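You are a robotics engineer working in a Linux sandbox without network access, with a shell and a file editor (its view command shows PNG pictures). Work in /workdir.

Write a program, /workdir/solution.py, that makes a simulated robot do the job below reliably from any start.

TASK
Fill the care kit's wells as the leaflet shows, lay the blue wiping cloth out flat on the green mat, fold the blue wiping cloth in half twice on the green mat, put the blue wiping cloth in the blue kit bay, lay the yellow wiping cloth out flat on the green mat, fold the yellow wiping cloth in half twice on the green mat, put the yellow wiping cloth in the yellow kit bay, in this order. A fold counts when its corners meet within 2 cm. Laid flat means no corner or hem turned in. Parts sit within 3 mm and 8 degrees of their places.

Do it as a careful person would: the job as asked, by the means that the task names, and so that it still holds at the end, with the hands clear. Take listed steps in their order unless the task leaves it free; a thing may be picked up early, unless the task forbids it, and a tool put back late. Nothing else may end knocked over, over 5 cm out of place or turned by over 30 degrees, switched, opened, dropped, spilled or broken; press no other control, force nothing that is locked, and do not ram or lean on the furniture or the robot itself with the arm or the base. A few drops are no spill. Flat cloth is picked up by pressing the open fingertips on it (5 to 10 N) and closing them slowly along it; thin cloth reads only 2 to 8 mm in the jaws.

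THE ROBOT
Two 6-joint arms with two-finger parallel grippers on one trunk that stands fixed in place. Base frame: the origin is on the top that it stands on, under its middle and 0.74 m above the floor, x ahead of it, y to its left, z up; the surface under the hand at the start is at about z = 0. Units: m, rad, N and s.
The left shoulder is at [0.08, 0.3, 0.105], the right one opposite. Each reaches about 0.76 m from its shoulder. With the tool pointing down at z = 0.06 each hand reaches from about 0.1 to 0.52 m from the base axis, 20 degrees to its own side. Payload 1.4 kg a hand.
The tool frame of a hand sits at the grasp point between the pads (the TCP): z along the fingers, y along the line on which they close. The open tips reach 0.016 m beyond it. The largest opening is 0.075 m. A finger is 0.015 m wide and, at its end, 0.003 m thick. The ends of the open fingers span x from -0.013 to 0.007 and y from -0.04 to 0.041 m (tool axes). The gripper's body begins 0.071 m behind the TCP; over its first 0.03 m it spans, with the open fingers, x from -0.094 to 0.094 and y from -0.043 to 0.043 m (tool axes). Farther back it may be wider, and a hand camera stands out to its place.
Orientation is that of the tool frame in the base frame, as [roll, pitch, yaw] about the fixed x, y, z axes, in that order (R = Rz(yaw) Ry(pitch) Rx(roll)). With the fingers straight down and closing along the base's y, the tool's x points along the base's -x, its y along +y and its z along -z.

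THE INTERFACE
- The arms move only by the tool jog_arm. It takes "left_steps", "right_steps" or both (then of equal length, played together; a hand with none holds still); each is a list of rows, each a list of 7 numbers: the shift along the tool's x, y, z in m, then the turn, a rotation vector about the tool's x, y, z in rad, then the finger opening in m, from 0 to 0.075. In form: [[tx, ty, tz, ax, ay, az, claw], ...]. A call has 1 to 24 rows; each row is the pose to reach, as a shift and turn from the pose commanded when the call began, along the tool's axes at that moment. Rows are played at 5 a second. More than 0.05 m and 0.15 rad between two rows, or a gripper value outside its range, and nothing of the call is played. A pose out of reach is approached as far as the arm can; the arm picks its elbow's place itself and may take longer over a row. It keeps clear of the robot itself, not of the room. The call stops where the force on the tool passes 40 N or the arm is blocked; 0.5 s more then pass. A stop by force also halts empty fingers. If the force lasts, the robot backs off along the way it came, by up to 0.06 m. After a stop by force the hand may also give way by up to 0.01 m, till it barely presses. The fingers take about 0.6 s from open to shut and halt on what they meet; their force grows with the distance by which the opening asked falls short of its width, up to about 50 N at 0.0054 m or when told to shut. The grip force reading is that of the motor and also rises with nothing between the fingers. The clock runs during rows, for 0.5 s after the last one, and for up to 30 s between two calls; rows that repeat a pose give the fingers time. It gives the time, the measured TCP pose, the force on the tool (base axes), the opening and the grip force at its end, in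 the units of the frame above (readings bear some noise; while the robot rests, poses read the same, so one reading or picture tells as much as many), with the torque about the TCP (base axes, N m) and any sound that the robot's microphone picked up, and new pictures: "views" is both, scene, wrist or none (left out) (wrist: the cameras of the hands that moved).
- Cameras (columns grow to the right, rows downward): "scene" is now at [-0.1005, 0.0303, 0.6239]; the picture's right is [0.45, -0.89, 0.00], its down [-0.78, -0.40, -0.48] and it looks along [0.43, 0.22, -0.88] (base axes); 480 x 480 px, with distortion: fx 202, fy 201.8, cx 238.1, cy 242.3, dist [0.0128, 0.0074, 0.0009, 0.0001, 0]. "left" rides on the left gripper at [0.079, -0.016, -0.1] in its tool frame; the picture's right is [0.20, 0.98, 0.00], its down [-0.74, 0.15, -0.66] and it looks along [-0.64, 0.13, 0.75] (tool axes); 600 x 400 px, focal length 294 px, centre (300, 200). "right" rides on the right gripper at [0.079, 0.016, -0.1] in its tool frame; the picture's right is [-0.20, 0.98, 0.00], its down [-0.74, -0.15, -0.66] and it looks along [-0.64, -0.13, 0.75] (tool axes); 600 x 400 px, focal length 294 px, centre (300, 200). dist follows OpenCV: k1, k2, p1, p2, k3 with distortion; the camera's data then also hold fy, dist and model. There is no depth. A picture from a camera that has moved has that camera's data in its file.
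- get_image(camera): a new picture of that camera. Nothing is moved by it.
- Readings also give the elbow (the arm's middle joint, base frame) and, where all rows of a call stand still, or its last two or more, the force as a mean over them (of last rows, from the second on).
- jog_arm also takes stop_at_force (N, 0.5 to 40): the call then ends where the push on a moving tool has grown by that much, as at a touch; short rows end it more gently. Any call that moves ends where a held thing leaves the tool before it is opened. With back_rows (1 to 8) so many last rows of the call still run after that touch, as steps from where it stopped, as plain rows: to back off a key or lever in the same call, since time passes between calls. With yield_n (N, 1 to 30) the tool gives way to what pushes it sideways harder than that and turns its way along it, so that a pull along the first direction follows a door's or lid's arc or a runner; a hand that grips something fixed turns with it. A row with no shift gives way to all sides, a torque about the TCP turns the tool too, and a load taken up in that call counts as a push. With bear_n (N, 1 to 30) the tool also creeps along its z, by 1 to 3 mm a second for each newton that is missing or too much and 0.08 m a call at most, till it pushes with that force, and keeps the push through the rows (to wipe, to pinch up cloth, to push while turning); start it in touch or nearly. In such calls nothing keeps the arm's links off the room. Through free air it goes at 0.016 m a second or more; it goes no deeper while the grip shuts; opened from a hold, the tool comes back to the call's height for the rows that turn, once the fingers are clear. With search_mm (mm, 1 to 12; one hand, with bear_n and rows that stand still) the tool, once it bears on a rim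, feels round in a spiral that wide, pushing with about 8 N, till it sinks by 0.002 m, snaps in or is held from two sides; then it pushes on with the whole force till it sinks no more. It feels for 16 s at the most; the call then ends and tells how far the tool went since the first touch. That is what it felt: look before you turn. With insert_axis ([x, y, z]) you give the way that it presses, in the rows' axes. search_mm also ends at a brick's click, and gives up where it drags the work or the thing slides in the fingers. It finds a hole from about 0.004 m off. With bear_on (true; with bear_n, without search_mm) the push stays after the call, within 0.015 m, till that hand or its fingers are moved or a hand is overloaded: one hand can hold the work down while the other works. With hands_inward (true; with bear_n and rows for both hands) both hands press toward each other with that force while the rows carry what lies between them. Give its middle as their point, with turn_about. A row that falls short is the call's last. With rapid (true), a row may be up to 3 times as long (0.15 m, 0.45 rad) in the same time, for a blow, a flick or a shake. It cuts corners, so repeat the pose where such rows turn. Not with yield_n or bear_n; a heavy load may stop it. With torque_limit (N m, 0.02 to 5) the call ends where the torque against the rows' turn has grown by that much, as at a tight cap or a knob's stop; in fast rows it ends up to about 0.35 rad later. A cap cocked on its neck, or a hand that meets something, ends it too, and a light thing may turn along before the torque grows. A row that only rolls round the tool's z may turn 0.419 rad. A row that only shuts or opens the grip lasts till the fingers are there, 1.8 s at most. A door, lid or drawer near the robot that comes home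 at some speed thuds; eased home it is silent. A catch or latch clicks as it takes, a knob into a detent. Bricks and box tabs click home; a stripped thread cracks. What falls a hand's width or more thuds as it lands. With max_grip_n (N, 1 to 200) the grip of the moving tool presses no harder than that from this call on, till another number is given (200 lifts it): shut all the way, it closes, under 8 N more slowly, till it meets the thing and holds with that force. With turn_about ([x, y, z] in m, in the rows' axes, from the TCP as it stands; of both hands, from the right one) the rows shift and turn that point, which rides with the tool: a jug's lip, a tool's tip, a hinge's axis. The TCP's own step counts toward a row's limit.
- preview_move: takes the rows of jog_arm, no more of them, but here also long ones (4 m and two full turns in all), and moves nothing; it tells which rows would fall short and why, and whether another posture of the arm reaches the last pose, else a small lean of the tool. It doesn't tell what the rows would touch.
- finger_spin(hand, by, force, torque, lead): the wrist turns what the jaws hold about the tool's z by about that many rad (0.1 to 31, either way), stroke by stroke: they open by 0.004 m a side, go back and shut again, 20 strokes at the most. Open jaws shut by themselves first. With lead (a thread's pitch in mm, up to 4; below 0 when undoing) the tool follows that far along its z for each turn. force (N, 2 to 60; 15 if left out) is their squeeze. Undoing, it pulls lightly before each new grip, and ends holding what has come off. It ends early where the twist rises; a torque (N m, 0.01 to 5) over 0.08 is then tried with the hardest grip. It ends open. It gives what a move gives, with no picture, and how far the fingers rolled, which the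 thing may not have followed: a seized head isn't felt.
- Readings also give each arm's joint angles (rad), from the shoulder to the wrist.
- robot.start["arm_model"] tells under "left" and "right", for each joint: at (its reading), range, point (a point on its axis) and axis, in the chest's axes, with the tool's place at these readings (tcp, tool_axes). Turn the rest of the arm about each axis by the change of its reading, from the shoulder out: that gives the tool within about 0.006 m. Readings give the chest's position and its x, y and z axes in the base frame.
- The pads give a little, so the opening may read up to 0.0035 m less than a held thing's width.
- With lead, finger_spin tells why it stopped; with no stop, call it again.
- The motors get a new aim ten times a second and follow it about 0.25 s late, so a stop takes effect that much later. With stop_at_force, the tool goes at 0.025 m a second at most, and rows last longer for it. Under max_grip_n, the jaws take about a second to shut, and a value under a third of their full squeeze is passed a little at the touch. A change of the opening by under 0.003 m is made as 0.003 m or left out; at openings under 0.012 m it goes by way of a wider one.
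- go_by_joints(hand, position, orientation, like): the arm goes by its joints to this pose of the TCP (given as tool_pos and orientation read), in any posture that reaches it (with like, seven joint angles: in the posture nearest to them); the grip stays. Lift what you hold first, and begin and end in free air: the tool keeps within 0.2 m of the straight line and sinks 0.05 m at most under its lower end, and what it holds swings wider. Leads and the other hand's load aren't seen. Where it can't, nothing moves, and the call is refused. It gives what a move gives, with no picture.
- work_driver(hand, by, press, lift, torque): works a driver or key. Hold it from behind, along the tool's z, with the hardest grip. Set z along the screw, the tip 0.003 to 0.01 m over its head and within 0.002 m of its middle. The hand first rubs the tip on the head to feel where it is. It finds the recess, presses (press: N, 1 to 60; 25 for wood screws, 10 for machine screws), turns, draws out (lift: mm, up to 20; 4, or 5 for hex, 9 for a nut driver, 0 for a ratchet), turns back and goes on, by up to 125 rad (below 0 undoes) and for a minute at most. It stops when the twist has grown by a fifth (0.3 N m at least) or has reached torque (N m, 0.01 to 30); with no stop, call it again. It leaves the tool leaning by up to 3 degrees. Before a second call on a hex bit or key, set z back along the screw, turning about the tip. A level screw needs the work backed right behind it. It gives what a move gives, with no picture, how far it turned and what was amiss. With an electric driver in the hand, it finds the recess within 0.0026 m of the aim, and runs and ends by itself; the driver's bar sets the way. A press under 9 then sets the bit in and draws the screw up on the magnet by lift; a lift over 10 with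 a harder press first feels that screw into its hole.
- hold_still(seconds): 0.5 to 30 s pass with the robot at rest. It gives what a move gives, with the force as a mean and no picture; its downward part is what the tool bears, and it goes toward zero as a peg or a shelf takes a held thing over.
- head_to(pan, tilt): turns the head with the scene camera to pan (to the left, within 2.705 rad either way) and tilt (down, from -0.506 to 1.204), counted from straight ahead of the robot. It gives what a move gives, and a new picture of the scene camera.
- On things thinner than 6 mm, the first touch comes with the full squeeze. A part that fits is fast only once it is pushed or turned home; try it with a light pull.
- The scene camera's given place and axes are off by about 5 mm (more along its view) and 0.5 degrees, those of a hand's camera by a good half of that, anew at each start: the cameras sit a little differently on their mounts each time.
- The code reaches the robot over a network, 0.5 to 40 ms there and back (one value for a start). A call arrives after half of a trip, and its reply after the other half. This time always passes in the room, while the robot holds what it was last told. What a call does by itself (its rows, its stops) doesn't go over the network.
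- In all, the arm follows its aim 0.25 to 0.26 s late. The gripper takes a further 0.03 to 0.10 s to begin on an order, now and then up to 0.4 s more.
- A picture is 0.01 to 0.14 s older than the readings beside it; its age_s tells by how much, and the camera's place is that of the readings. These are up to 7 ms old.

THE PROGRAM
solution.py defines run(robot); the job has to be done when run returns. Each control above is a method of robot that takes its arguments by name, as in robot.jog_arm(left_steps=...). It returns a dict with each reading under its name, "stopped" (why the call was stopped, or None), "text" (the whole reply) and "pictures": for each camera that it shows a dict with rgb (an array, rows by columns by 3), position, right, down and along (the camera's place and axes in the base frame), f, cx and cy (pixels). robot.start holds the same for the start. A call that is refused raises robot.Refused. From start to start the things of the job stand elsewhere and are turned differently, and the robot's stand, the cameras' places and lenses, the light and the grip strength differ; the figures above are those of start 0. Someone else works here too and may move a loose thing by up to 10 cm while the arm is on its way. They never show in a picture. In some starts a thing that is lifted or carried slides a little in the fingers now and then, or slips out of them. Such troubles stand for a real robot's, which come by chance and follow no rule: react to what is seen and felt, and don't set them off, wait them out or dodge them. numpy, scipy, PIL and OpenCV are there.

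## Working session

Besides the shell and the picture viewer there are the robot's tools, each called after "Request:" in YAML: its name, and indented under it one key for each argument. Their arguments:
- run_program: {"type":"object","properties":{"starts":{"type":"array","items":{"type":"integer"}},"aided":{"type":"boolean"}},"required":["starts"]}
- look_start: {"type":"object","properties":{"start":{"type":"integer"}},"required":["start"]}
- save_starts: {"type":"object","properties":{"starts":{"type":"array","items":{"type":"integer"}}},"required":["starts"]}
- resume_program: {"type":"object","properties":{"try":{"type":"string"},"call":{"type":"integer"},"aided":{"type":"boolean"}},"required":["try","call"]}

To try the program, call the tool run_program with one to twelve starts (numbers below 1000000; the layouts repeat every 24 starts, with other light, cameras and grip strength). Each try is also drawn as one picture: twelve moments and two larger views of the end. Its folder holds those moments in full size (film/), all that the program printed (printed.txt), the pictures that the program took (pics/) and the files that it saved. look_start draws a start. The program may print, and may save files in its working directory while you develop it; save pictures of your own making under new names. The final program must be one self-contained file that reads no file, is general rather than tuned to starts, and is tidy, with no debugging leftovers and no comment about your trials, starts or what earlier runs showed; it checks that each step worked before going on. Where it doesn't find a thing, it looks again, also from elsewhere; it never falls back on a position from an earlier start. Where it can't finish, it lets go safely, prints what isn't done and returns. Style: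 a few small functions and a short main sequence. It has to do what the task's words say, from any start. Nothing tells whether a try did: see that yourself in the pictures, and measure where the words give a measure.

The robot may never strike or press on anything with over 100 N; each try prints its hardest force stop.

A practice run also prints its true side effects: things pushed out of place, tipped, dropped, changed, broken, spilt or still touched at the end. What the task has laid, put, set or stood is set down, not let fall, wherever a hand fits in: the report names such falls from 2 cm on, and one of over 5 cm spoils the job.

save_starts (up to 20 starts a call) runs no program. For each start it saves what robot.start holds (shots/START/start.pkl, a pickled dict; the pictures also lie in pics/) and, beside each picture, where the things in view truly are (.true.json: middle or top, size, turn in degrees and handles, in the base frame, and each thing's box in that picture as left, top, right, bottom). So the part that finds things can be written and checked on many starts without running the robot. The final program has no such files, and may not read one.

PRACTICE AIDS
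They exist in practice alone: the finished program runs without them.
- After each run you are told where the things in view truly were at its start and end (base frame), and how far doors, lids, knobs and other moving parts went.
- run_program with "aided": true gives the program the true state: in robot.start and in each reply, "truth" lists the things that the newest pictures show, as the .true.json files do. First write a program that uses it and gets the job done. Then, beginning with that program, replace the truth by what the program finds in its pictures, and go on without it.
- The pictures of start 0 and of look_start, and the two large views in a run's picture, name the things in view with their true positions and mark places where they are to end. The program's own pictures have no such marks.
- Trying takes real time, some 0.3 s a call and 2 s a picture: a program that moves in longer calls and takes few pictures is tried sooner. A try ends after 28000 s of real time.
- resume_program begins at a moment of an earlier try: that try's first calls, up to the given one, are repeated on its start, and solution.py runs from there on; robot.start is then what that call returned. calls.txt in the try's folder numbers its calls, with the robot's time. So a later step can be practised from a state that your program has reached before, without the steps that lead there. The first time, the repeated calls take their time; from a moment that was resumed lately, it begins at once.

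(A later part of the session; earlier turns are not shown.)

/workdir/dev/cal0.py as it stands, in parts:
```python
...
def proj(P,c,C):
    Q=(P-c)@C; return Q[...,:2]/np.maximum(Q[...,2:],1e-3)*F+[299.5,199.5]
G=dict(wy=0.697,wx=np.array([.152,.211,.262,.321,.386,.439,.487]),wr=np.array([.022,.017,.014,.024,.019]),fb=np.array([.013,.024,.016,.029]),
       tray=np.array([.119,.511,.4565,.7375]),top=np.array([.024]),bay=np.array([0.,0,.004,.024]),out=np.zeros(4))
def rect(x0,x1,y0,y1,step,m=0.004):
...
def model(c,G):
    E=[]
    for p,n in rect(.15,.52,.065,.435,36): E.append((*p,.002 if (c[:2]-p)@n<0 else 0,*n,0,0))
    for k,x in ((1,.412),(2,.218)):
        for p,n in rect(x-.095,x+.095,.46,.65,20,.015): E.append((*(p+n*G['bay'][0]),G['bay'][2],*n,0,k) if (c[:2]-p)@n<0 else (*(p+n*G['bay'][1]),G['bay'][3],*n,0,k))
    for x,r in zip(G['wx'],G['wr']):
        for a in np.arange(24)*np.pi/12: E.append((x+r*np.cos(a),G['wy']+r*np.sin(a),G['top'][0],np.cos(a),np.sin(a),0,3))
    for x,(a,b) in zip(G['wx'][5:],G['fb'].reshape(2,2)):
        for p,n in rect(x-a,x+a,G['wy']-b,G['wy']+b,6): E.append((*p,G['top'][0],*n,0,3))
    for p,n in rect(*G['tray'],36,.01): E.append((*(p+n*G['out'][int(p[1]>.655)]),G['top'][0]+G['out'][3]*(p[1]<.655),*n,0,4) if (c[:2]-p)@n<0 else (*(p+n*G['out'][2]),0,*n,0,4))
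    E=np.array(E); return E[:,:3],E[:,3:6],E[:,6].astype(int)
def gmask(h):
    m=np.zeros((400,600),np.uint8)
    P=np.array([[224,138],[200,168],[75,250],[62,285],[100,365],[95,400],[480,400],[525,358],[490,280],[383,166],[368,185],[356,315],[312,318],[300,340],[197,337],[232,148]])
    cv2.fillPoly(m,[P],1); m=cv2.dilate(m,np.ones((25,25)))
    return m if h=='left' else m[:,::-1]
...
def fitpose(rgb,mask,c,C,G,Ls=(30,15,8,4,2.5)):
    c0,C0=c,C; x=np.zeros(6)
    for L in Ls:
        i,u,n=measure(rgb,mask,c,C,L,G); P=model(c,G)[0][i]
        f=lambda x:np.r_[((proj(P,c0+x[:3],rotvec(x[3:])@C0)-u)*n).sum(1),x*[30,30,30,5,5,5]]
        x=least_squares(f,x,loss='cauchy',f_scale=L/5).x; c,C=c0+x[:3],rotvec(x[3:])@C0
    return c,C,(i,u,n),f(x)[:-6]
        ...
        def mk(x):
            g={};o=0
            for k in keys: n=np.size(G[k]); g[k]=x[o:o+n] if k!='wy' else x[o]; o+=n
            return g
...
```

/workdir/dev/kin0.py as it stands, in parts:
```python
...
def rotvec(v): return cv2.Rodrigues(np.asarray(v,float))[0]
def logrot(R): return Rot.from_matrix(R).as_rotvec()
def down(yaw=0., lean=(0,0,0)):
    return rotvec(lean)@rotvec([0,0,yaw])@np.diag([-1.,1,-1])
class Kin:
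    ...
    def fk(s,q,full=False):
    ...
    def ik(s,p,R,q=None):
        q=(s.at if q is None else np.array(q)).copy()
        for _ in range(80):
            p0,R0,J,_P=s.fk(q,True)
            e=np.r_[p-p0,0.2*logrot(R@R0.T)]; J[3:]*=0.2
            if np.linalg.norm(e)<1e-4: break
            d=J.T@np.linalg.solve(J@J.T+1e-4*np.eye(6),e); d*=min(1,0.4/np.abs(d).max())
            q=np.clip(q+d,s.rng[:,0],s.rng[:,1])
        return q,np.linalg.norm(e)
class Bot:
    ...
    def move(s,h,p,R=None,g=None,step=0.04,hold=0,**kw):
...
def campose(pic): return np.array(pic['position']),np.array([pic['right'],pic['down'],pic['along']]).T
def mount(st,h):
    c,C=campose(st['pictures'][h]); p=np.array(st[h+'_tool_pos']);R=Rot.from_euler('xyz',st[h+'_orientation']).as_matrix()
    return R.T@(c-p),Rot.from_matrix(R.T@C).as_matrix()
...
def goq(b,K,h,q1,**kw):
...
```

View /workdir/tmp/a.png

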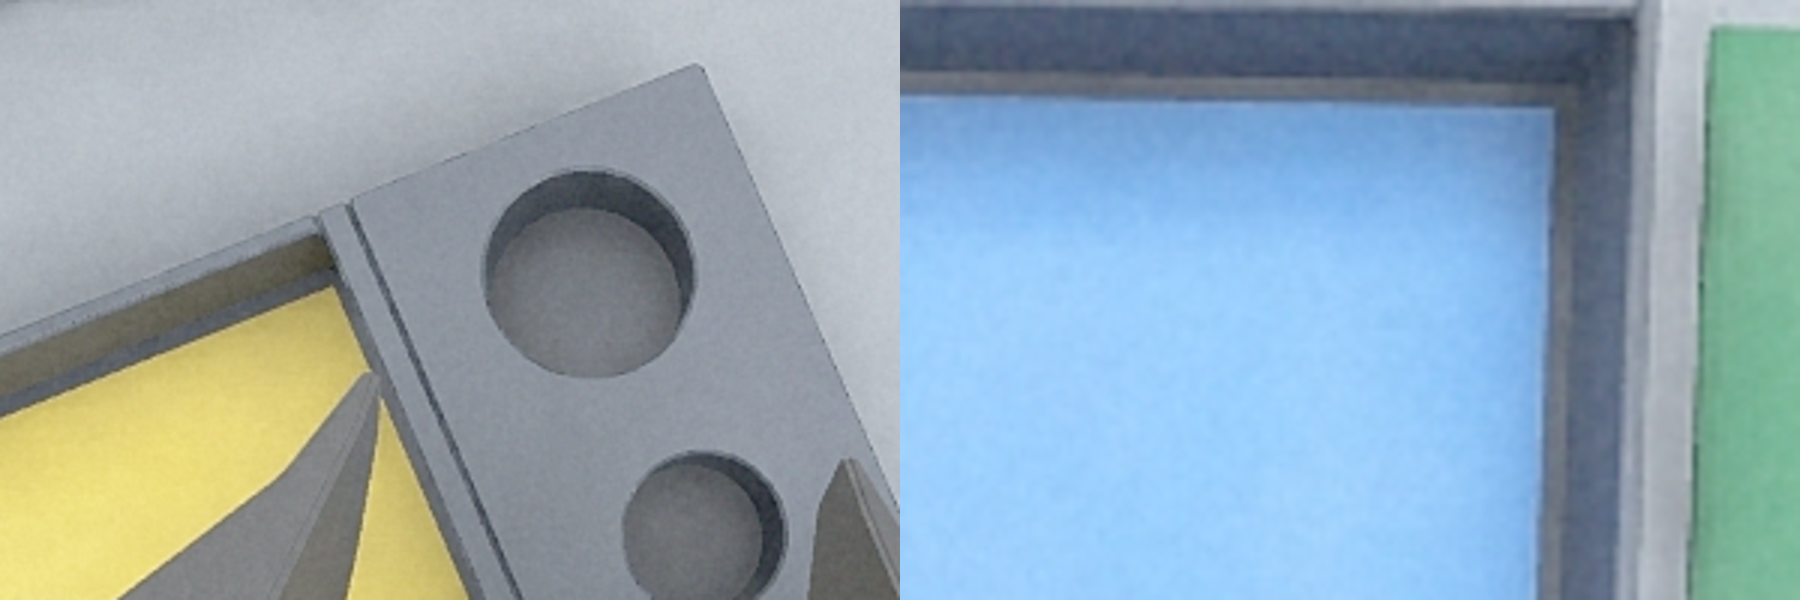

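```bash
cd /workdir; python3 - <<'EOF'
s=open('dev/cal0.py').read()
s=s.replace("g={};o=0","g=dict(G);o=0").replace("bay=np.array([0.,0,.004,.024])","bay=np.array([-0.005,0,.004,.022])").replace("G['bay'][2],*n,0,k) if (c[:2]-p)@n<0 else","G['bay'][2],*n,0,k) if (c[:2]-p)@n<0.27*c[2] else")
open('dev/cal0.py','w').write(s)
EOF
python3 dev/cal0.py
```

```text
{'wy': 0.697, 'wx': [0.1524, 0.2112, 0.2622, 0.3213, 0.3862, 0.4392, 0.4872], 'wr': [0.0218, 0.0168, 0.0138, 0.0238, 0.0187], 'fb': [0.0118, 0.0227, 0.016, 0.0288], 'tray': [0.119, 0.511, 0.4565, 0.7375], 'top': [0.024], 'bay': [-0.0039, 0.0044, 0.0047, 0.0268], 'out': [-0.0, -0.0004, -0.0003, -0.0005]}
{'wy': 0.6969, 'wx': [0.1524, 0.2112, 0.2622, 0.3213, 0.3862, 0.4392, 0.4872], 'wr': [0.0218, 0.0168, 0.0138, 0.0238, 0.0187], 'fb': [0.0118, 0.0227, 0.016, 0.0288], 'tray': [0.119, 0.511, 0.4565, 0.7375], 'top': [0.024], 'bay': [-0.0039, 0.0044, 0.0047, 0.0268], 'out': [-0.0, -0.0004, -0.0003, -0.0006]}
0 l 111 0.08 [ 8.3 -0.4 -1.4] [0.3 3.3 1.1]
0 l 84 0.08 [ 9.2 -2.  -1.1] [1.2 3.  1.4]
0 l 43 0.06 [-6.   7.1 12.4] [1.2 0.6 1.4]
0 l 122 0.2 [-3.  -7.6  3.8] [1.7 0.3 1.5]
0 l 221 0.23 [ 3.9 -8.7  0.9] [1.6 0.7 1.6]
0 l 157 0.17 [-6.3  2.  10. ] [ 0.4 -2.5  1.3]
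0 l 245 0.14 [-3.  -6.8  9.6] [ 1.7 -1.4  0.6]
0 l 228 0.14 [ 0.3 -7.6  5.8] [1.6 0.2 0.9]
0 l 146 0.15 [  3.9 -10.1   5.1] [1.4 0.4 1. ]
0 l 103 0.15 [ 7.  -7.9  4.9] [1.4 0.7 0.5]
0 l 149 0.15 [ 4.5 -8.8  2.9] [-0.4  1.8  1.3]
0 l 169 0.2 [ 8.9 -9.2  0. ] [-0.3  1.7  1.9]
0 l 117 0.16 [  5.1 -11.2   1.3] [-0.4  1.8  2. ]
0 l 108 0.13 [  7.5 -11.6  -0.8] [-0.5  1.4  2.3]
0 l 148 0.2 [10.3 -8.1 -4.7] [0.6 0.6 2.1]
0 l 123 0.37 [ 9.  -9.8 -4.9] [0.6 0.  1.6]
0 l 36 0.14 [ 0.5 -2.3 -9.2] [-2.   0.9  2. ]
0 l 201 0.14 [ 9.6 -5.6 -0.3] [0.5 1.8 1.4]
0 l 188 0.1 [ 6.1 -7.9  1.1] [0.2 1.5 1.9]
0 r 101 0.13 [-6.2 -1.2 -1. ] [ 0.5 -1.8  0.6]
0 r 126 0.12 [ 0.8  2.8 -0.9] [ 0.1 -0.8  0.9]
0 r 114 0.26 [-0.9 -0.2  1.1] [-0.4 -1.2  0.7]
0 r 249 0.19 [ 0.5  2.5 -0.5] [ 0.1 -1.6  0.6]
0 r 198 0.18 [-6.   6.2 -0.3] [ 0.2 -0.8  0.6]
```

```bash
cd /workdir
cat > dev/cal1.py <<'EOF'
from cal0 import *
G,D=pickle.load(open('/workdir/tmp/cal.pkl','rb'))
J=[0,1,3,4,5,6]
def grav(K,q):
    p,R,Jc,P=K.fk(q,True); A=Jc[3:].T
    ms=[(1,1.3,(P[1]+P[3])/2),(3,1.0,(P[3]+P[4])/2),(4,.45,P[5]),(5,.4,P[6]),(6,.6,p-R[:,2]*.11)]
    return np.array([sum(m*9.81*np.cross(c-P[j],[0,0,-1])@A[j] for i,m,c in ms if i>=j) for j in J])
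if __name__=='__main__':
  for s in (0,2,13):
    log=pickle.load(open(f'/workdir/runs/005_start{s}/log.pkl','rb')); st=log[0]; h='left'
    K=Kin(st['arm_model'][h],np.array([0,0,.105])); mt=mount(st,h)
    ds=[d for d in D if d[0]==s and d[1]['hand']==h and len(d[5])>80]
    obs=[]
    for d in ds:
        i,u,n=d[4]; P,N,k=model(d[2],G); ok=(np.abs(d[5])<.7)&~(((k[i]==1)|(k[i]==2))&(P[i,2]>.01))
        r=d[1]; q=np.array(r[h+'_joint angles']); obs.append((q,grav(K,q),(r['qcmd']-q)[J],P[i][ok],u[ok],n[ok]))
    def cam(x,q,g,e):
        q=q.copy(); q[J]+=x[0:6]+x[12:18]*g+x[18:24]*np.tanh(g/0.05)+x[24:30]*(q-K.at)[J]+x[36:42]*np.tanh(e/.002)+x[42:48]*(q-K.at)[J]**2
        p,R=K.fk(q); B=rotvec(x[33:36]); o=np.array([.06,.3,0])
        return B@(p+R@(mt[0]+x[6:9])-o)+o+x[30:33],B@R@rotvec(x[9:12])@mt[1]
    for name,idx in [('off+mount',np.r_[0:12]),('+sag',np.r_[0:18]),('+sag+gbl',np.r_[0:24]),('+sag+gbl+scale',np.r_[0:30]),('+sag+gbl+base',np.r_[0:24,30:36]),('+sag+gbl+dir',np.r_[0:24,36:42]),('all',np.r_[0:48])]:
        def ex(y): x=np.zeros(48); x[idx]=y; return x
        f=lambda y:np.concatenate([((proj(P,*cam(ex(y),q,g,e))-u)*n).sum(1) for q,g,e,P,u,n in obs]+[y*100])
        y=least_squares(f,np.zeros(len(idx))).x; x=ex(y)
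        print(s,name,np.sqrt(np.mean(f(y)**2)).round(2))
        if name in('+sag+gbl+dir','all'):
            for k,nm in enumerate('off mount sag gbl scale base dir quad'.split()):
                if x[6*k:6*k+6].any(): print('     ',nm,(x[6*k:6*k+6]*1000).round(1))
EOF
python3 dev/cal1.py
```

```text
0 off+mount 1.74
0 +sag 1.47
0 +sag+gbl 1.41
0 +sag+gbl+scale 1.22
0 +sag+gbl+base 0.88
0 +sag+gbl+dir 1.18
      off [21.1 -1.1 15.8  4.6 37.4 23.4]
      mount [  1.8  -5.1  -3.    4.5   2.2 -22.8]
      sag [-0.   1.2 -7.1  6.6 20.3 -1.1]
      gbl [-0.  -1.1 15.8  6.3 -3.   5.4]
      dir [-1.9  1.3  1.6  2.7  2.3  1.6]
0 all 0.6
      off [  5.4 -21.4  16.7  13.1  35.3  19.4]
      mount [  1.8  -5.6  -4.2  -3.   -2.8 -18.7]
      sag [-0.   5.8 -7.4 20.9  2.   0.3]
      gbl [  0.  -21.4  16.7   2.5   0.   -2.6]
      scale [ -1.6 -39.2  -3.   15.1  -1.5   0.4]
      base [ 3.9 -1.8 -3.6 -4.4 -9.4 -5.4]
      dir [-1.1  2.9  0.8  0.8 -1.1 -0.7]
      quad [ -0.5  25.4 -24.   -8.6   9.3   0.2]
2 off+mount 1.55
2 +sag 1.18
2 +sag+gbl 1.16
2 +sag+gbl+scale 1.04
2 +sag+gbl+base 0.81
2 +sag+gbl+dir 1.04
      off [ -2.8 -13.5  45.6 -36.1   3.    1.7]
      mount [ 1.7  2.2 -0.9  1.6 -7.9 -2. ]
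      sag [ -0.    2.1 -13.3   6.7  -6.5  -3.7]
      gbl [ -0.  -13.5  45.6   3.7  -0.3   4.6]
      dir [-2.1  0.2  0.4  0.5 -1.2 -0.6]
2 all 0.56
      off [  2.3  -5.    7.2 -38.    5.9   3.6]
      mount [-0.   1.4  0.1  1.7  0.3 -3.8]
      sag [ 0.   1.6  1.7  9.4 -4.2 -0.9]
      gbl [  0.   -5.    7.2  -0.2   1.1 -20. ]
      scale [-0.4 -6.4 -4.1  9.4 -6.9 -0.1]
      base [ -3.1   0.4   2.3  -1.5 -12.8  -2.3]
      dir [-2.7 -0.4 -0.4 -0.9 -0.3 -0.8]
      quad [-2.2 -6.3  1.9 -8.9  1.3 -5. ]
13 off+mount 1.73
13 +sag 1.31
13 +sag+gbl 1.24
13 +sag+gbl+scale 1.15
13 +sag+gbl+base 0.75
13 +sag+gbl+dir 0.99
      off [  1.5  -7.9  45.  -23.2  -8.3  -7.3]
      mount [ 1.8  4.   0.7  6.  -1.3  6.8]
      sag [ -0.    2.1 -16.7   9.4  13.2  -0.8]
      gbl [ 0.  -7.9 45.  16.  -5.8 10.2]
      dir [-1.6 -1.4  0.3  0.5  3.2 -0.5]
13 all 0.49
      off [ 2.5 -2.6 -6.5 -3.6 -1.2 -8.1]
      mount [1.2 2.6 2.5 4.4 5.4 7.8]
      sag [ 0.   2.4  1.5 -2.5 32.   0.1]
      gbl [-0.  -2.6 -6.5  6.1 -5.4  4.5]
      scale [ -0.9 -10.2   2.3 -11.4  -0.2   0.1]
      base [ -0.3   0.5  -1.   -1.5 -21.2  -2.5]
      dir [-2.6 -0.4  0.  -1.2  1.6 -0.6]
      quad [-1.3  0.5 -0.7  6.2 -7.9  0.5]
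```

```bash
cd /workdir; cat > dev/cal2.py <<'EOF'
from cal1 import *
data={}
for s in (0,2,13):
    log=pickle.load(open(f'/workdir/runs/005_start{s}/log.pkl','rb')); st=log[0]; h='left'
    K=Kin(st['arm_model'][h],np.array([0,0,.105])); mt=mount(st,h)
    ds=[d for d in D if d[0]==s and d[1]['hand']==h and len(d[5])>80]
    rows=[];rhs=[];fk=[]
    for d in ds:
        i,u,n=d[4]; P,N,k=model(d[2],G); ok=(np.abs(d[5])<.7)&~(((k[i]==1)|(k[i]==2))&(P[i,2]>.01)); P=P[i][ok];u=u[ok];n=n[ok]
        r=d[1]; q=np.array(r[h+'_joint angles']); g=grav(K,q); e=(r['qcmd']-q)[J]
        p,R,Jc,Pj=K.fk(q,True); c=p+R@mt[0]; C=R@mt[1]; cc,CC=campose(r['pictures'][h]); fk.append(np.r_[c-cc,logrot(C@CC.T)])
        f=lambda x:((proj(P,d[2]+x[:3],rotvec(x[3:])@d[3])-u)*n).sum(1)
        B=np.array([f(1e-6*v)-f(np.zeros(6)) for v in np.eye(6)]).T/1e-6
        y=B@np.r_[d[2]-c,logrot(d[3]@C.T)]-f(np.zeros(6))
        tw=lambda a,o:B@np.r_[np.cross(a,c-o),a]; tl=lambda a:B@np.r_[a,0,0,0]
        JJ=[tw(Jc[3:,j],Pj[j]) for j in J]; uu=u-[299.5,199.5]
        Rl=[np.eye(3)]
        for j in range(7): Rl.append(Rl[-1]@rotvec(K.ax[j]*(q[j]-K.at[j])))
        col=dict(off=JJ,mount=[tl(a) for a in R.T]+[tw(a,c) for a in R.T],sag=[a*b for a,b in zip(JJ,g)],gbl=[a*np.tanh(b/.05) for a,b in zip(JJ,g)],
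          scale=[a*b for a,b in zip(JJ,(q-K.at)[J])],dir=[a*np.tanh(b/.002) for a,b in zip(JJ,e)],baset=[tl(a) for a in np.eye(3)],baser=[tw(a,Pj[0]) for a in np.eye(3)],
          f=[(uu*n).sum(1)],cxy=[n[:,0]*F,n[:,1]*F],k1=[(uu*n).sum(1)*(uu**2).sum(1)/F**2],sin=[a*np.sin(b) for a,b in zip(JJ,q[J])],cos=[a*np.cos(b) for a,b in zip(JJ,q[J])],
          bend=[tw(np.cross(p-Pj[j],[0,0,-1]),Pj[j]) for j in J],wrot=[tw(a,p) for a in np.eye(3)])
        for j in (0,1,3,4,5): col[f'lt{j}']=[tl(a) for a in Rl[j+1].T]; col[f'lr{j}']=[tw(a,Pj[j+1+(j==1)]) for a in Rl[j+1].T]
        names=[f'{k}_{i}' for k in col for i in range(len(col[k]))]
        rows.append(np.array(sum(col.values(),[])).T); rhs.append(y)
    data[s]=(np.vstack(rows),np.concatenate(rhs)); print('fk-vs-reported',(np.std(fk,0)*1000).round(2))
def fit(idx):
    out=[]
    for A,y in data.values():
        A=A[:,idx]; x=np.linalg.solve(A.T@A+1e4*np.eye(len(idx)),A.T@y); out.append((np.mean((A@x-y)**2),x))
    return np.sqrt(np.mean([o[0] for o in out])),np.array([o[1] for o in out])
idx=list(range(12))
for _ in range(16):
    b=min((i for i in range(len(names)) if i not in idx),key=lambda i:fit(idx+[i])[0]); idx.append(b); print(names[b],fit(idx)[0].round(3),end='; ')
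print()
for i,x in zip(idx,fit(idx)[1].T): print(names[i],(x*1000).round(1))
print(fit(list(range(len(names))))[0])
EOF
python3 dev/cal2.py
```

```text
fk-vs-reported [0.58 0.46 0.29 1.11 0.95 0.69]
fk-vs-reported [0.45 0.54 0.48 1.28 1.22 0.94]
fk-vs-reported [0.39 0.43 0.33 1.53 1.44 1.47]
baser_1 1.264; cos_2 1.079; baset_0 0.91; dir_0 0.823; bend_2 0.776; wrot_0 0.752; gbl_3 0.735; dir_4 0.723; sag_4 0.71; gbl_4 0.691; sag_1 0.672; scale_2 0.662; dir_1 0.653; dir_2 0.644; dir_3 0.633; lt5_1 0.619; 
off_0 [15.4  2.7  1.7]
off_1 [11.5  3.2  5.6]
off_2 [-20.9   6.6   3.2]
off_3 [  9.  -30.6 -16.2]
off_4 [45.1  4.5 -6.8]
off_5 [21.1  2.  -9.5]
mount_0 [2.1 0.5 1. ]
mount_1 [-4.8  1.   2.9]
mount_2 [-1.5 -0.1  1.3]
mount_3 [2.4 1.4 1.9]
mount_4 [-1.5  0.1  5.5]
mount_5 [-20.5  -2.1   9.1]
baser_1 [-12.6 -14.7 -20.4]
cos_2 [44.9 -0.8 -1.4]
baset_0 [ 2.6 -3.9 -1.5]
dir_0 [-1.3 -2.3 -2.1]
bend_2 [47.2  8.5  5. ]
wrot_0 [-5.5 -0.3  2. ]
gbl_3 [2.9 3.4 9.3]
dir_4 [-0.7 -0.8  2. ]
sag_4 [ 4.8  7.7 24.8]
gbl_4 [-1.8 -0.  -4.7]
sag_1 [-0.1  0.8  1.2]
scale_2 [37.3 -2.3 -0. ]
dir_1 [ 2.4 -0.3 -0.8]
dir_2 [ 1.4 -0.8 -0.2]
dir_3 [ 1.5 -0.2 -0.8]
lt5_1 [-2.   1.  -0.2]
0.40761414216009223
```

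```bash
cd /workdir; sed -i "s|r=d\[1\]; q=np.array(r\[h+'_joint angles'\]); g=grav|r=d[1]; cc,CC=campose(r['pictures'][h]); RR=Rot.from_matrix(CC).as_matrix()@mt[1].T; q=K.ik(cc-RR@mt[0],RR,r[h+'_joint angles'])[0]; g=grav|" dev/cal2.py; sed -i "s|fk.append(np.r_\[c-cc,logrot(C@CC.T)\])|fk.append(np.r_[(q-r[h+'_joint angles'])[J],p-r[h+'_tool_pos'],logrot(R.T@Rot.from_euler('xyz',r[h+'_orientation']).as_matrix())])|; s|range(16)|range(12)|" dev/cal2.py; sed -i 's/if np.linalg.norm(e)<1e-4: break/if np.linalg.norm(e)<1e-5: break/' dev/kin0.py; python3 dev/cal2.py
```

```text
fk-vs-reported [1.46 4.74 6.36 4.24 1.   2.56 0.43 0.36 0.17 1.43 0.86 0.66]
fk-vs-reported [2.61 2.   3.99 2.75 0.83 3.06 0.45 0.52 0.34 0.87 0.9  0.69]
fk-vs-reported [2.39 2.07 3.33 2.42 1.54 2.29 0.41 0.52 0.39 0.56 0.97 0.66]
baser_1 1.349; cos_2 1.145; baset_0 0.925; dir_0 0.862; baser_0 0.827; gbl_3 0.795; dir_1 0.775; dir_3 0.757; f_0 0.744; cos_0 0.73; bend_2 0.72; gbl_4 0.703; 
off_0 [12.3 -2.2 -2.1]
off_1 [1.1 0.5 8.2]
off_2 [-0.4  8.8  6.5]
off_3 [  5.3 -28.5 -14.4]
off_4 [39.4  5.4 -7.6]
off_5 [ 21.6   1.5 -10.3]
mount_0 [ 1.8 -0.1 -0.5]
mount_1 [-5.   0.9  3.1]
mount_2 [-2.6  0.1  2. ]
mount_3 [ 0.3 -1.3 -2.8]
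mount_4 [-4.5 -2.5 -0.9]
mount_5 [-21.   -1.6  10. ]
baser_1 [ -6.5 -10.9 -17.1]
cos_2 [7.2 4.2 4.9]
baset_0 [ 3.7 -4.6 -0.7]
dir_0 [-1.7 -1.7 -1.8]
baser_0 [-5.8 -5.5 -3. ]
gbl_3 [ 2.8 -1.3  3.3]
dir_1 [0.  1.5 0.4]
dir_3 [-1.2  0.5 -0.1]
f_0 [-4.8 -1.5 -8.3]
cos_0 [5.5 3.  1.7]
bend_2 [37.2 13.9 23.4]
gbl_4 [-1.5  0.1 -2.2]
0.420660557401157
```

```bash
cd /workdir; cat > /tmp/t.py <<'EOF'
import sys; sys.path.insert(0,'dev')
from kin0 import *
import pickle
np.set_printoptions(suppress=True,linewidth=200)
log=pickle.load(open('runs/005_start2/log.pkl','rb')); st=log[0]; h='left'
K=Kin(st['arm_model'][h],np.array([0,0,.105])); m0=mount(st,h)
for r in log[:12]:
    p,R=K.fk(r[h+'_joint angles']); m=mount(r,h)
    print(((p-r[h+'_tool_pos'])*1000).round(1),(logrot(R.T@Rot.from_euler('xyz',r[h+'_orientation']).as_matrix())*1000).round(1),(m[0]*1000).round(1),(logrot(m[1]@m0[1].T)*1000).round(1),r['pictures'][h]['age_s'],r['right_tool_pos'],r['right_joint angles'][:2])
for h in('left','right'):
  M=[mount(pickle.load(open(f'shots/{i}/start.pkl','rb')),h) for i in range(24)]
  print(np.mean([m[0] for m in M],0),np.std([m[0] for m in M],0),np.mean([logrot(m[1]) for m in M],0),np.std([logrot(m[1]) for m in M],0))
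EOF
python3 /tmp/t.py
```

```text
[0.  0.1 0.1] [0.9 0.7 0.6] [  77.9  -16.2 -100. ] [0. 0. 0.] 0.02 [0.3966, -0.2965, 0.1181] [0.005, 0.466]
[ 0.  -0.2  0.2] [-0.9 -0.1 -0.9] [ 78.9 -16.9 -99.6] [ 1.4 -1.1  1.6] 0.028 [0.3966, -0.2964, 0.1181] [0.005, 0.466]
[-0.2  0.2 -0.4] [2.6 0.3 1. ] [  78.6  -17.1 -100.3] [ 0.2 -0.5  1.6] 0.014 [0.3966, -0.2964, 0.1181] [0.005, 0.466]
[-0.1 -0.2  0.3] [-0.2 -0.1  0.2] [  77.9  -15.9 -100.2] [1.4 0.8 0.8] 0.027 [0.3966, -0.2964, 0.1181] [0.005, 0.466]
[-0.1 -0.1  0.2] [-0.2 -0.3  0.6] [  78.2  -16.4 -100.2] [ 0.6 -0.2  0.6] 0.036 [0.3966, -0.2963, 0.1181] [0.005, 0.466]
[0.5 0.1 0.2] [-1.   2.2  1.9] [ 78.2 -17.1 -99.9] [ 1.3 -1.8  0.8] 0.022 [0.3966, -0.2964, 0.1181] [0.005, 0.466]
[0.  0.2 0.3] [ 0.6 -0.7  2. ] [ 79.5 -16.3 -99.7] [1.1 0.6 0.8] 0.021 [0.3966, -0.2964, 0.1181] [0.005, 0.466]
[-0.2 -0.2 -0.3] [ 0.8 -0.1 -2.8] [  79.   -15.7 -100. ] [-0.4  1.3  1.6] 0.04 [0.3966, -0.2964, 0.1181] [0.005, 0.466]
[-0.2  0.   0.1] [-0.6  0.8  1.6] [  78.7  -15.7 -100.4] [ 1.7 -0.8  0.1] 0.026 [0.3966, -0.2962, 0.118] [0.007, 0.466]
[-0.7  0.1 -0.1] [-1.5  0.2  1.2] [  78.6  -15.7 -100.6] [0.9 0.5 0.6] 0.045 [0.3966, -0.2964, 0.1181] [0.005, 0.466]
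[-0.  -0.3 -0.4] [-0.1  0.8 -2.8] [  78.2  -15.9 -100.7] [-0.6 -0.5  1.4] 0.031 [0.3966, -0.2963, 0.1181] [0.005, 0.466]
[-0. -0. -0.] [1.1 2.8 0.6] [ 78.1 -16.3 -99.9] [ 0.1 -1.4  0.9] 0.016 [0.3966, -0.2965, 0.1181] [0.005, 0.466]
[ 0.07859381 -0.01624505 -0.10012773] [0.00061155 0.00073646 0.00016747] [-0.60002337 -0.48766532  1.30385294] [0.00123966 0.00131145 0.00102882]
[ 0.07866997  0.01643008 -0.09969031] [0.00068676 0.00074432 0.0001284 ] [-0.51520683 -0.63232389  1.68990983] [0.00106439 0.00127949 0.00111593]
```

```bash
cd /workdir
cat > dev/e4.py <<'EOF'
def run(robot):
    import time,pickle
    b=Bot(robot); st=robot.start; log=[st]
    K={h:Kin(st['arm_model'][h],np.array([0,0,.105])) for h in('left','right')}
    T=lambda yaw,tilt: down(np.radians(yaw))@rotvec([0,-np.radians(tilt),0])
    b.move('left',b.cmd['left'][0]+[0,0,0.07],down(0,(0,-0.3,0)))
    for h,p,R in [('right',(0.38,0.1,0.18),T(80,50)),('right',(0.27,0.12,0.09),T(80,45)),('right',(0.38,0.09,0.085),T(65,42)),('right',(0.35,-0.1,0.15),T(65,42)),
        ('left',(0.35,0.45,0.17),T(-50,35)),('left',(0.31,0.42,0.08),T(-75,45)),('left',(0.25,0.43,0.12),T(-70,40)),('left',(0.3,0.3,0.19),T(-30,25)),('left',(0.36,0.25,0.11),T(0,30))]:
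        q,e=K[h].ik(np.array(p),R); print(e)
        r=goq(b,K[h],h,q,views='wrist'); r['hand']=h; r['qcmd']=q; log.append(r)
    pickle.dump(log,open('log.pkl','wb'))
EOF
cat > dev/quiet.py <<'EOF'
import builtins
def print(*a,**k): builtins.print(*a,**k,file=open('log.txt','a'))
EOF
cat dev/quiet.py dev/kin0.py dev/e4.py > solution.py
```

```text
(no output)
```

Request:
run_program:
  starts: [8]
  aided: true

```text
start 8: the program ran to its end; ended at 18 s after 10 calls; force stops 0; side effects: none; picture: runs/006_start8/film.png
truly, at the start (base frame, m): cleaner bottle middle [0.239, 0.323, 0.057], turned 85.0 degrees; defoamer bottle middle [0.219, 0.238, 0.045], turned 97.0 degrees; test strip tube middle [0.304, 0.307, 0.039], turned 105.0 degrees; grease pot middle [0.378, 0.359, 0.024], turned 119.0 degrees; drain stopper middle [0.439, 0.16, 0.022], turned 70.0 degrees; fuse case middle [0.411, 0.249, 0.025], turned 114.0 degrees; hand brush middle [0.323, 0.162, 0.024], turned 79.0 degrees; wiping cloth middle [0.378, -0.049, 0.019], its own corners [[0.423, -0.158, 0.024], [0.366, -0.081, 0.001], [0.276, 0.072, 0.003], [0.41, -0.138, 0.039]], 25% lying open; green mat top [0.335, 0.25, 0.002], turned 90.0 degrees; blue kit bay top [0.412, 0.555, 0.004], turned 90.0 degrees; wiping cloth middle [0.166, -0.065, 0.016], its own corners [[0.281, -0.098, 0.003], [0.185, -0.076, 0.001], [0.16, 0.085, 0.011], [0.046, -0.073, 0.003]], 30% lying open; yellow kit bay top [0.218, 0.555, 0.004], turned 90.0 degrees; care kit tray middle [0.315, 0.597, 0.012], turned 90.0 degrees
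truly, at the end (base frame, m): cleaner bottle middle [0.239, 0.323, 0.057], turned 85.0 degrees; defoamer bottle middle [0.219, 0.238, 0.045], turned 97.0 degrees; test strip tube middle [0.304, 0.307, 0.039], turned 105.0 degrees; grease pot middle [0.378, 0.359, 0.024], turned 119.0 degrees; drain stopper middle [0.439, 0.16, 0.022], turned 70.0 degrees; fuse case middle [0.411, 0.249, 0.025], turned 114.0 degrees; hand brush middle [0.323, 0.162, 0.024], turned 79.0 degrees; wiping cloth middle [0.378, -0.049, 0.019], its own corners [[0.423, -0.158, 0.024], [0.366, -0.081, 0.001], [0.276, 0.072, 0.003], [0.41, -0.138, 0.039]], 25% lying open; green mat top [0.335, 0.25, 0.002], turned 90.0 degrees; blue kit bay top [0.412, 0.555, 0.004], turned 90.0 degrees; wiping cloth middle [0.166, -0.065, 0.016], its own corners [[0.281, -0.098, 0.003], [0.185, -0.076, 0.001], [0.16, 0.085, 0.011], [0.046, -0.073, 0.003]], 30% lying open; care kit tray middle [0.315, 0.597, 0.012], turned 90.0 degrees
```

```bash
cd /workdir; P=$(ls -d runs/*_start8|tail -1)/pics; R=($(ls $P/*right.png)); F=($(ls $P/*left.png)); python3 -c "
import sys
from PIL import Image
M=Image.new('RGB',(1800,1500))
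for k,f in enumerate(sys.argv[1:]): M.paste(Image.open(f).crop((0,0,600,333)).rotate(180).resize((900,500),Image.BICUBIC),(900*(k%2),500*(k//2)))
M.save('tmp/a.png')" ${R[1]} ${R[2]} ${R[3]} ${F[2]} ${F[3]} ${F[5]}
```

```text
(no output)
```

View /workdir/tmp/a.png

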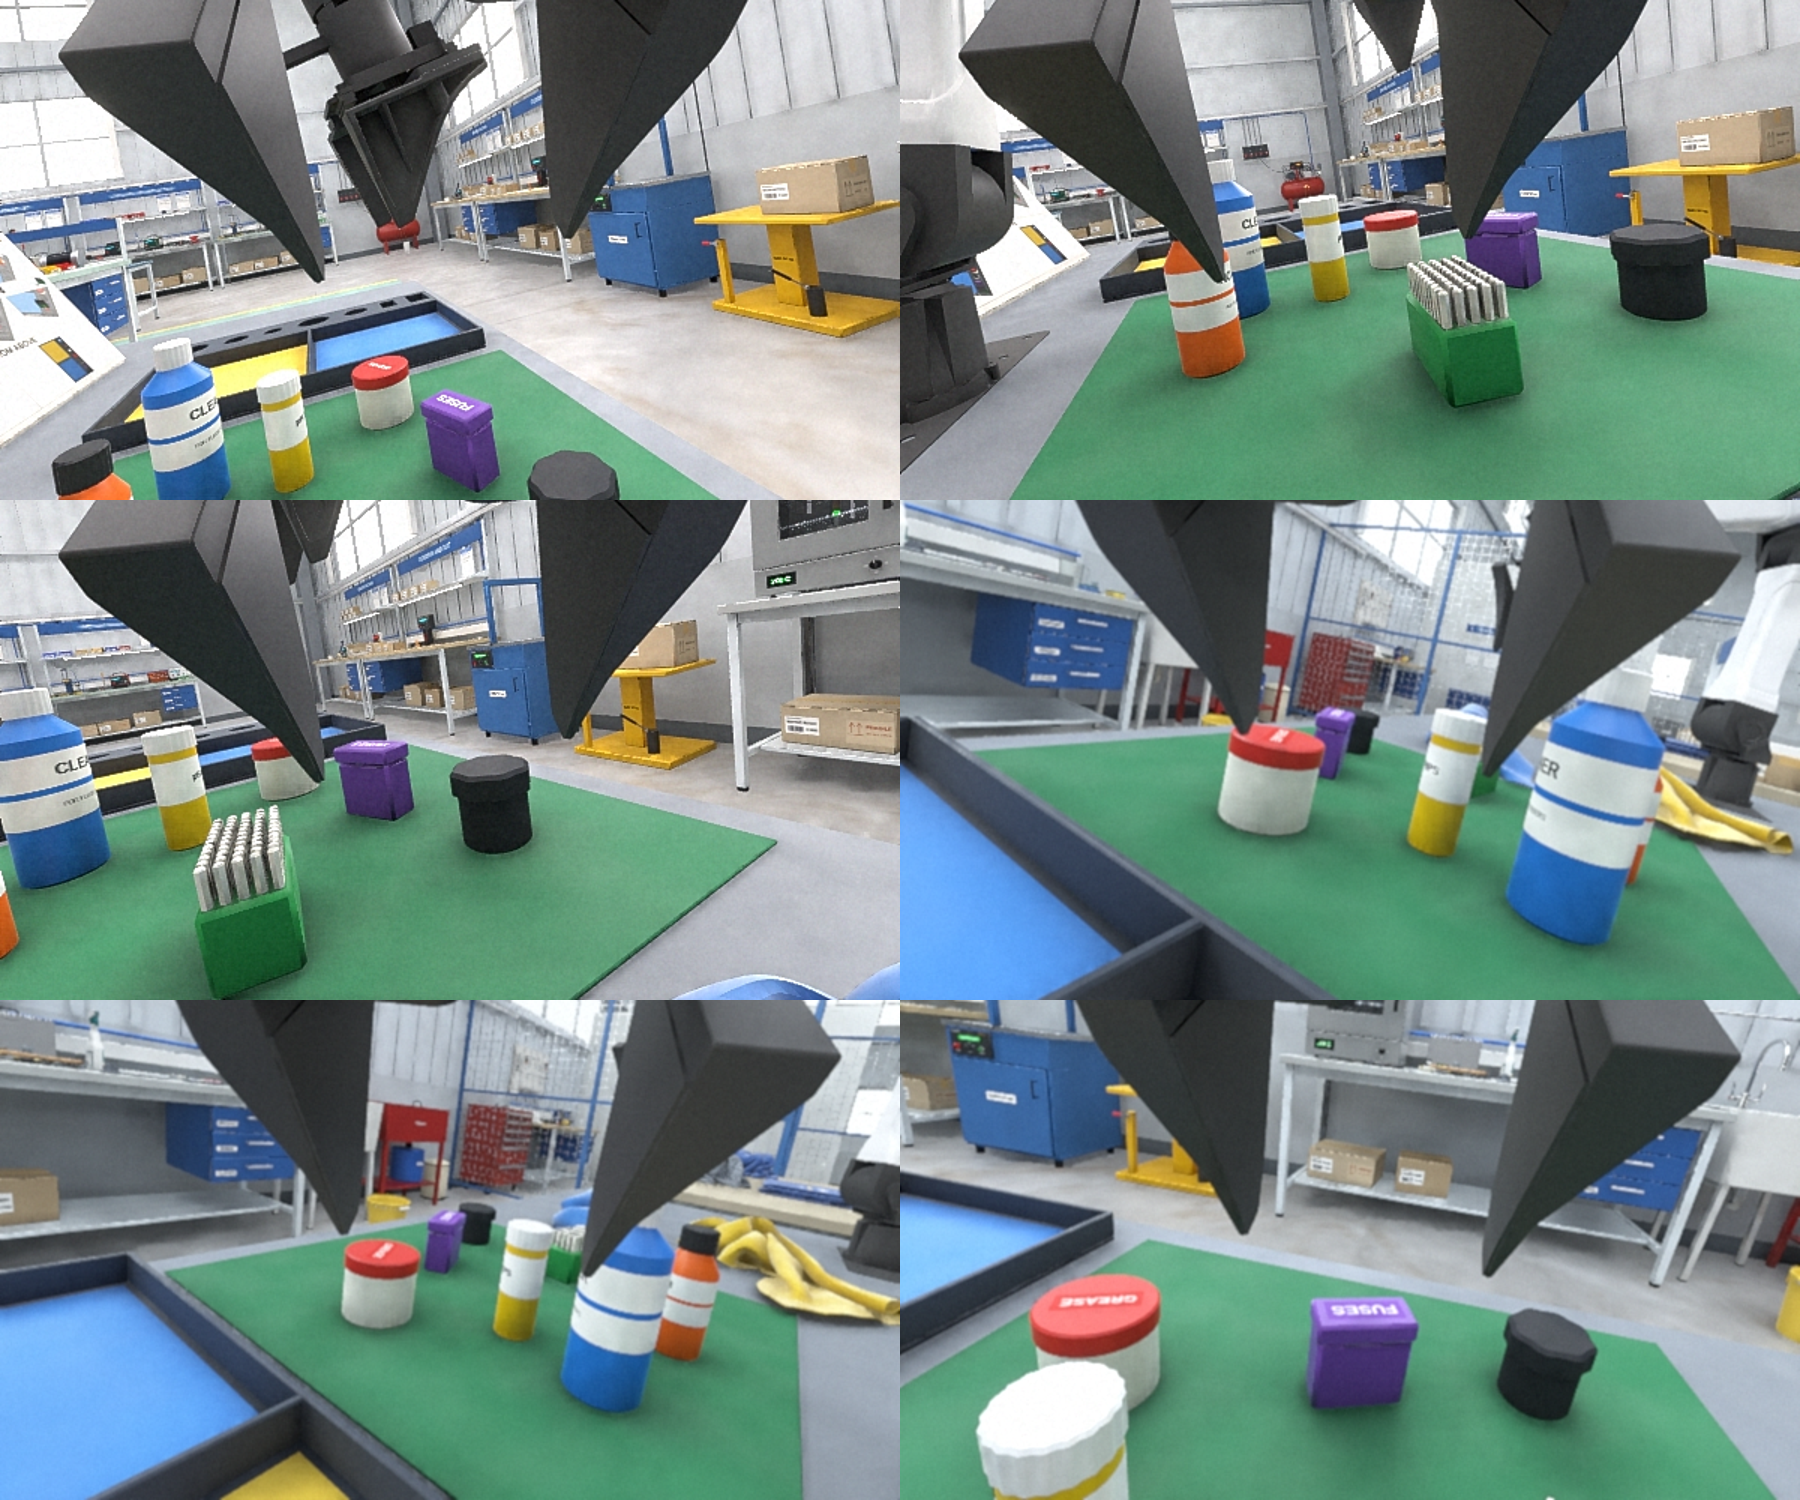

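```bash
cd /workdir; cat > /tmp/t.py <<'EOF'
import sys; sys.path.insert(0,'dev')
from cal0 import *
G,D=pickle.load(open('tmp/cal.pkl','rb'))
log=pickle.load(open('runs/006_start8/log.pkl','rb'))
T={o['name']:o for o in log[0]['truth']}
out=[]
for k,name in [(3,'cleaner bottle'),(6,'cleaner bottle'),(2,'defoamer bottle'),(7,'defoamer bottle'),(3,'test strip tube'),(6,'grease pot'),(2,'drain stopper'),(9,'fuse case'),(3,'hand brush')]:
    r=log[k]; h=r['hand']; pic=r['pictures'][h]; c,C=campose(pic); c,C,_,res=fitpose(pic['rgb'],gmask(h),c,Rot.from_matrix(C).as_matrix(),G)
    o=np.array(T[name]['centre'])*[1,1,0]+[0,0,.002]; u=np.cross(o-c,[0,0,1]); u/=np.linalg.norm(u)
    A,Z=np.meshgrid(np.arange(-.03,.03,.0003),np.arange(.12,-.01,-.0003))
    uv=proj(o+A[...,None]*u+Z[...,None]*[0,0,1],c,C).astype(np.float32); im=cv2.remap(pic['rgb'],uv[...,0],uv[...,1],cv2.INTER_CUBIC)
    for z in range(0,120,10):
        y=round((120-z)/.3)
        for a in range(-20,30,10): cv2.drawMarker(im,(round((a+30)/.3),y),(255,0,255),cv2.MARKER_CROSS,5)
        cv2.putText(im,str(z),(0,y+3),0,.35,(255,255,0))
    out.append(im)
cv2.imwrite('tmp/a.png',np.hstack(out)[...,::-1])
EOF
python3 /tmp/t.py
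```

```text
(no output)
```

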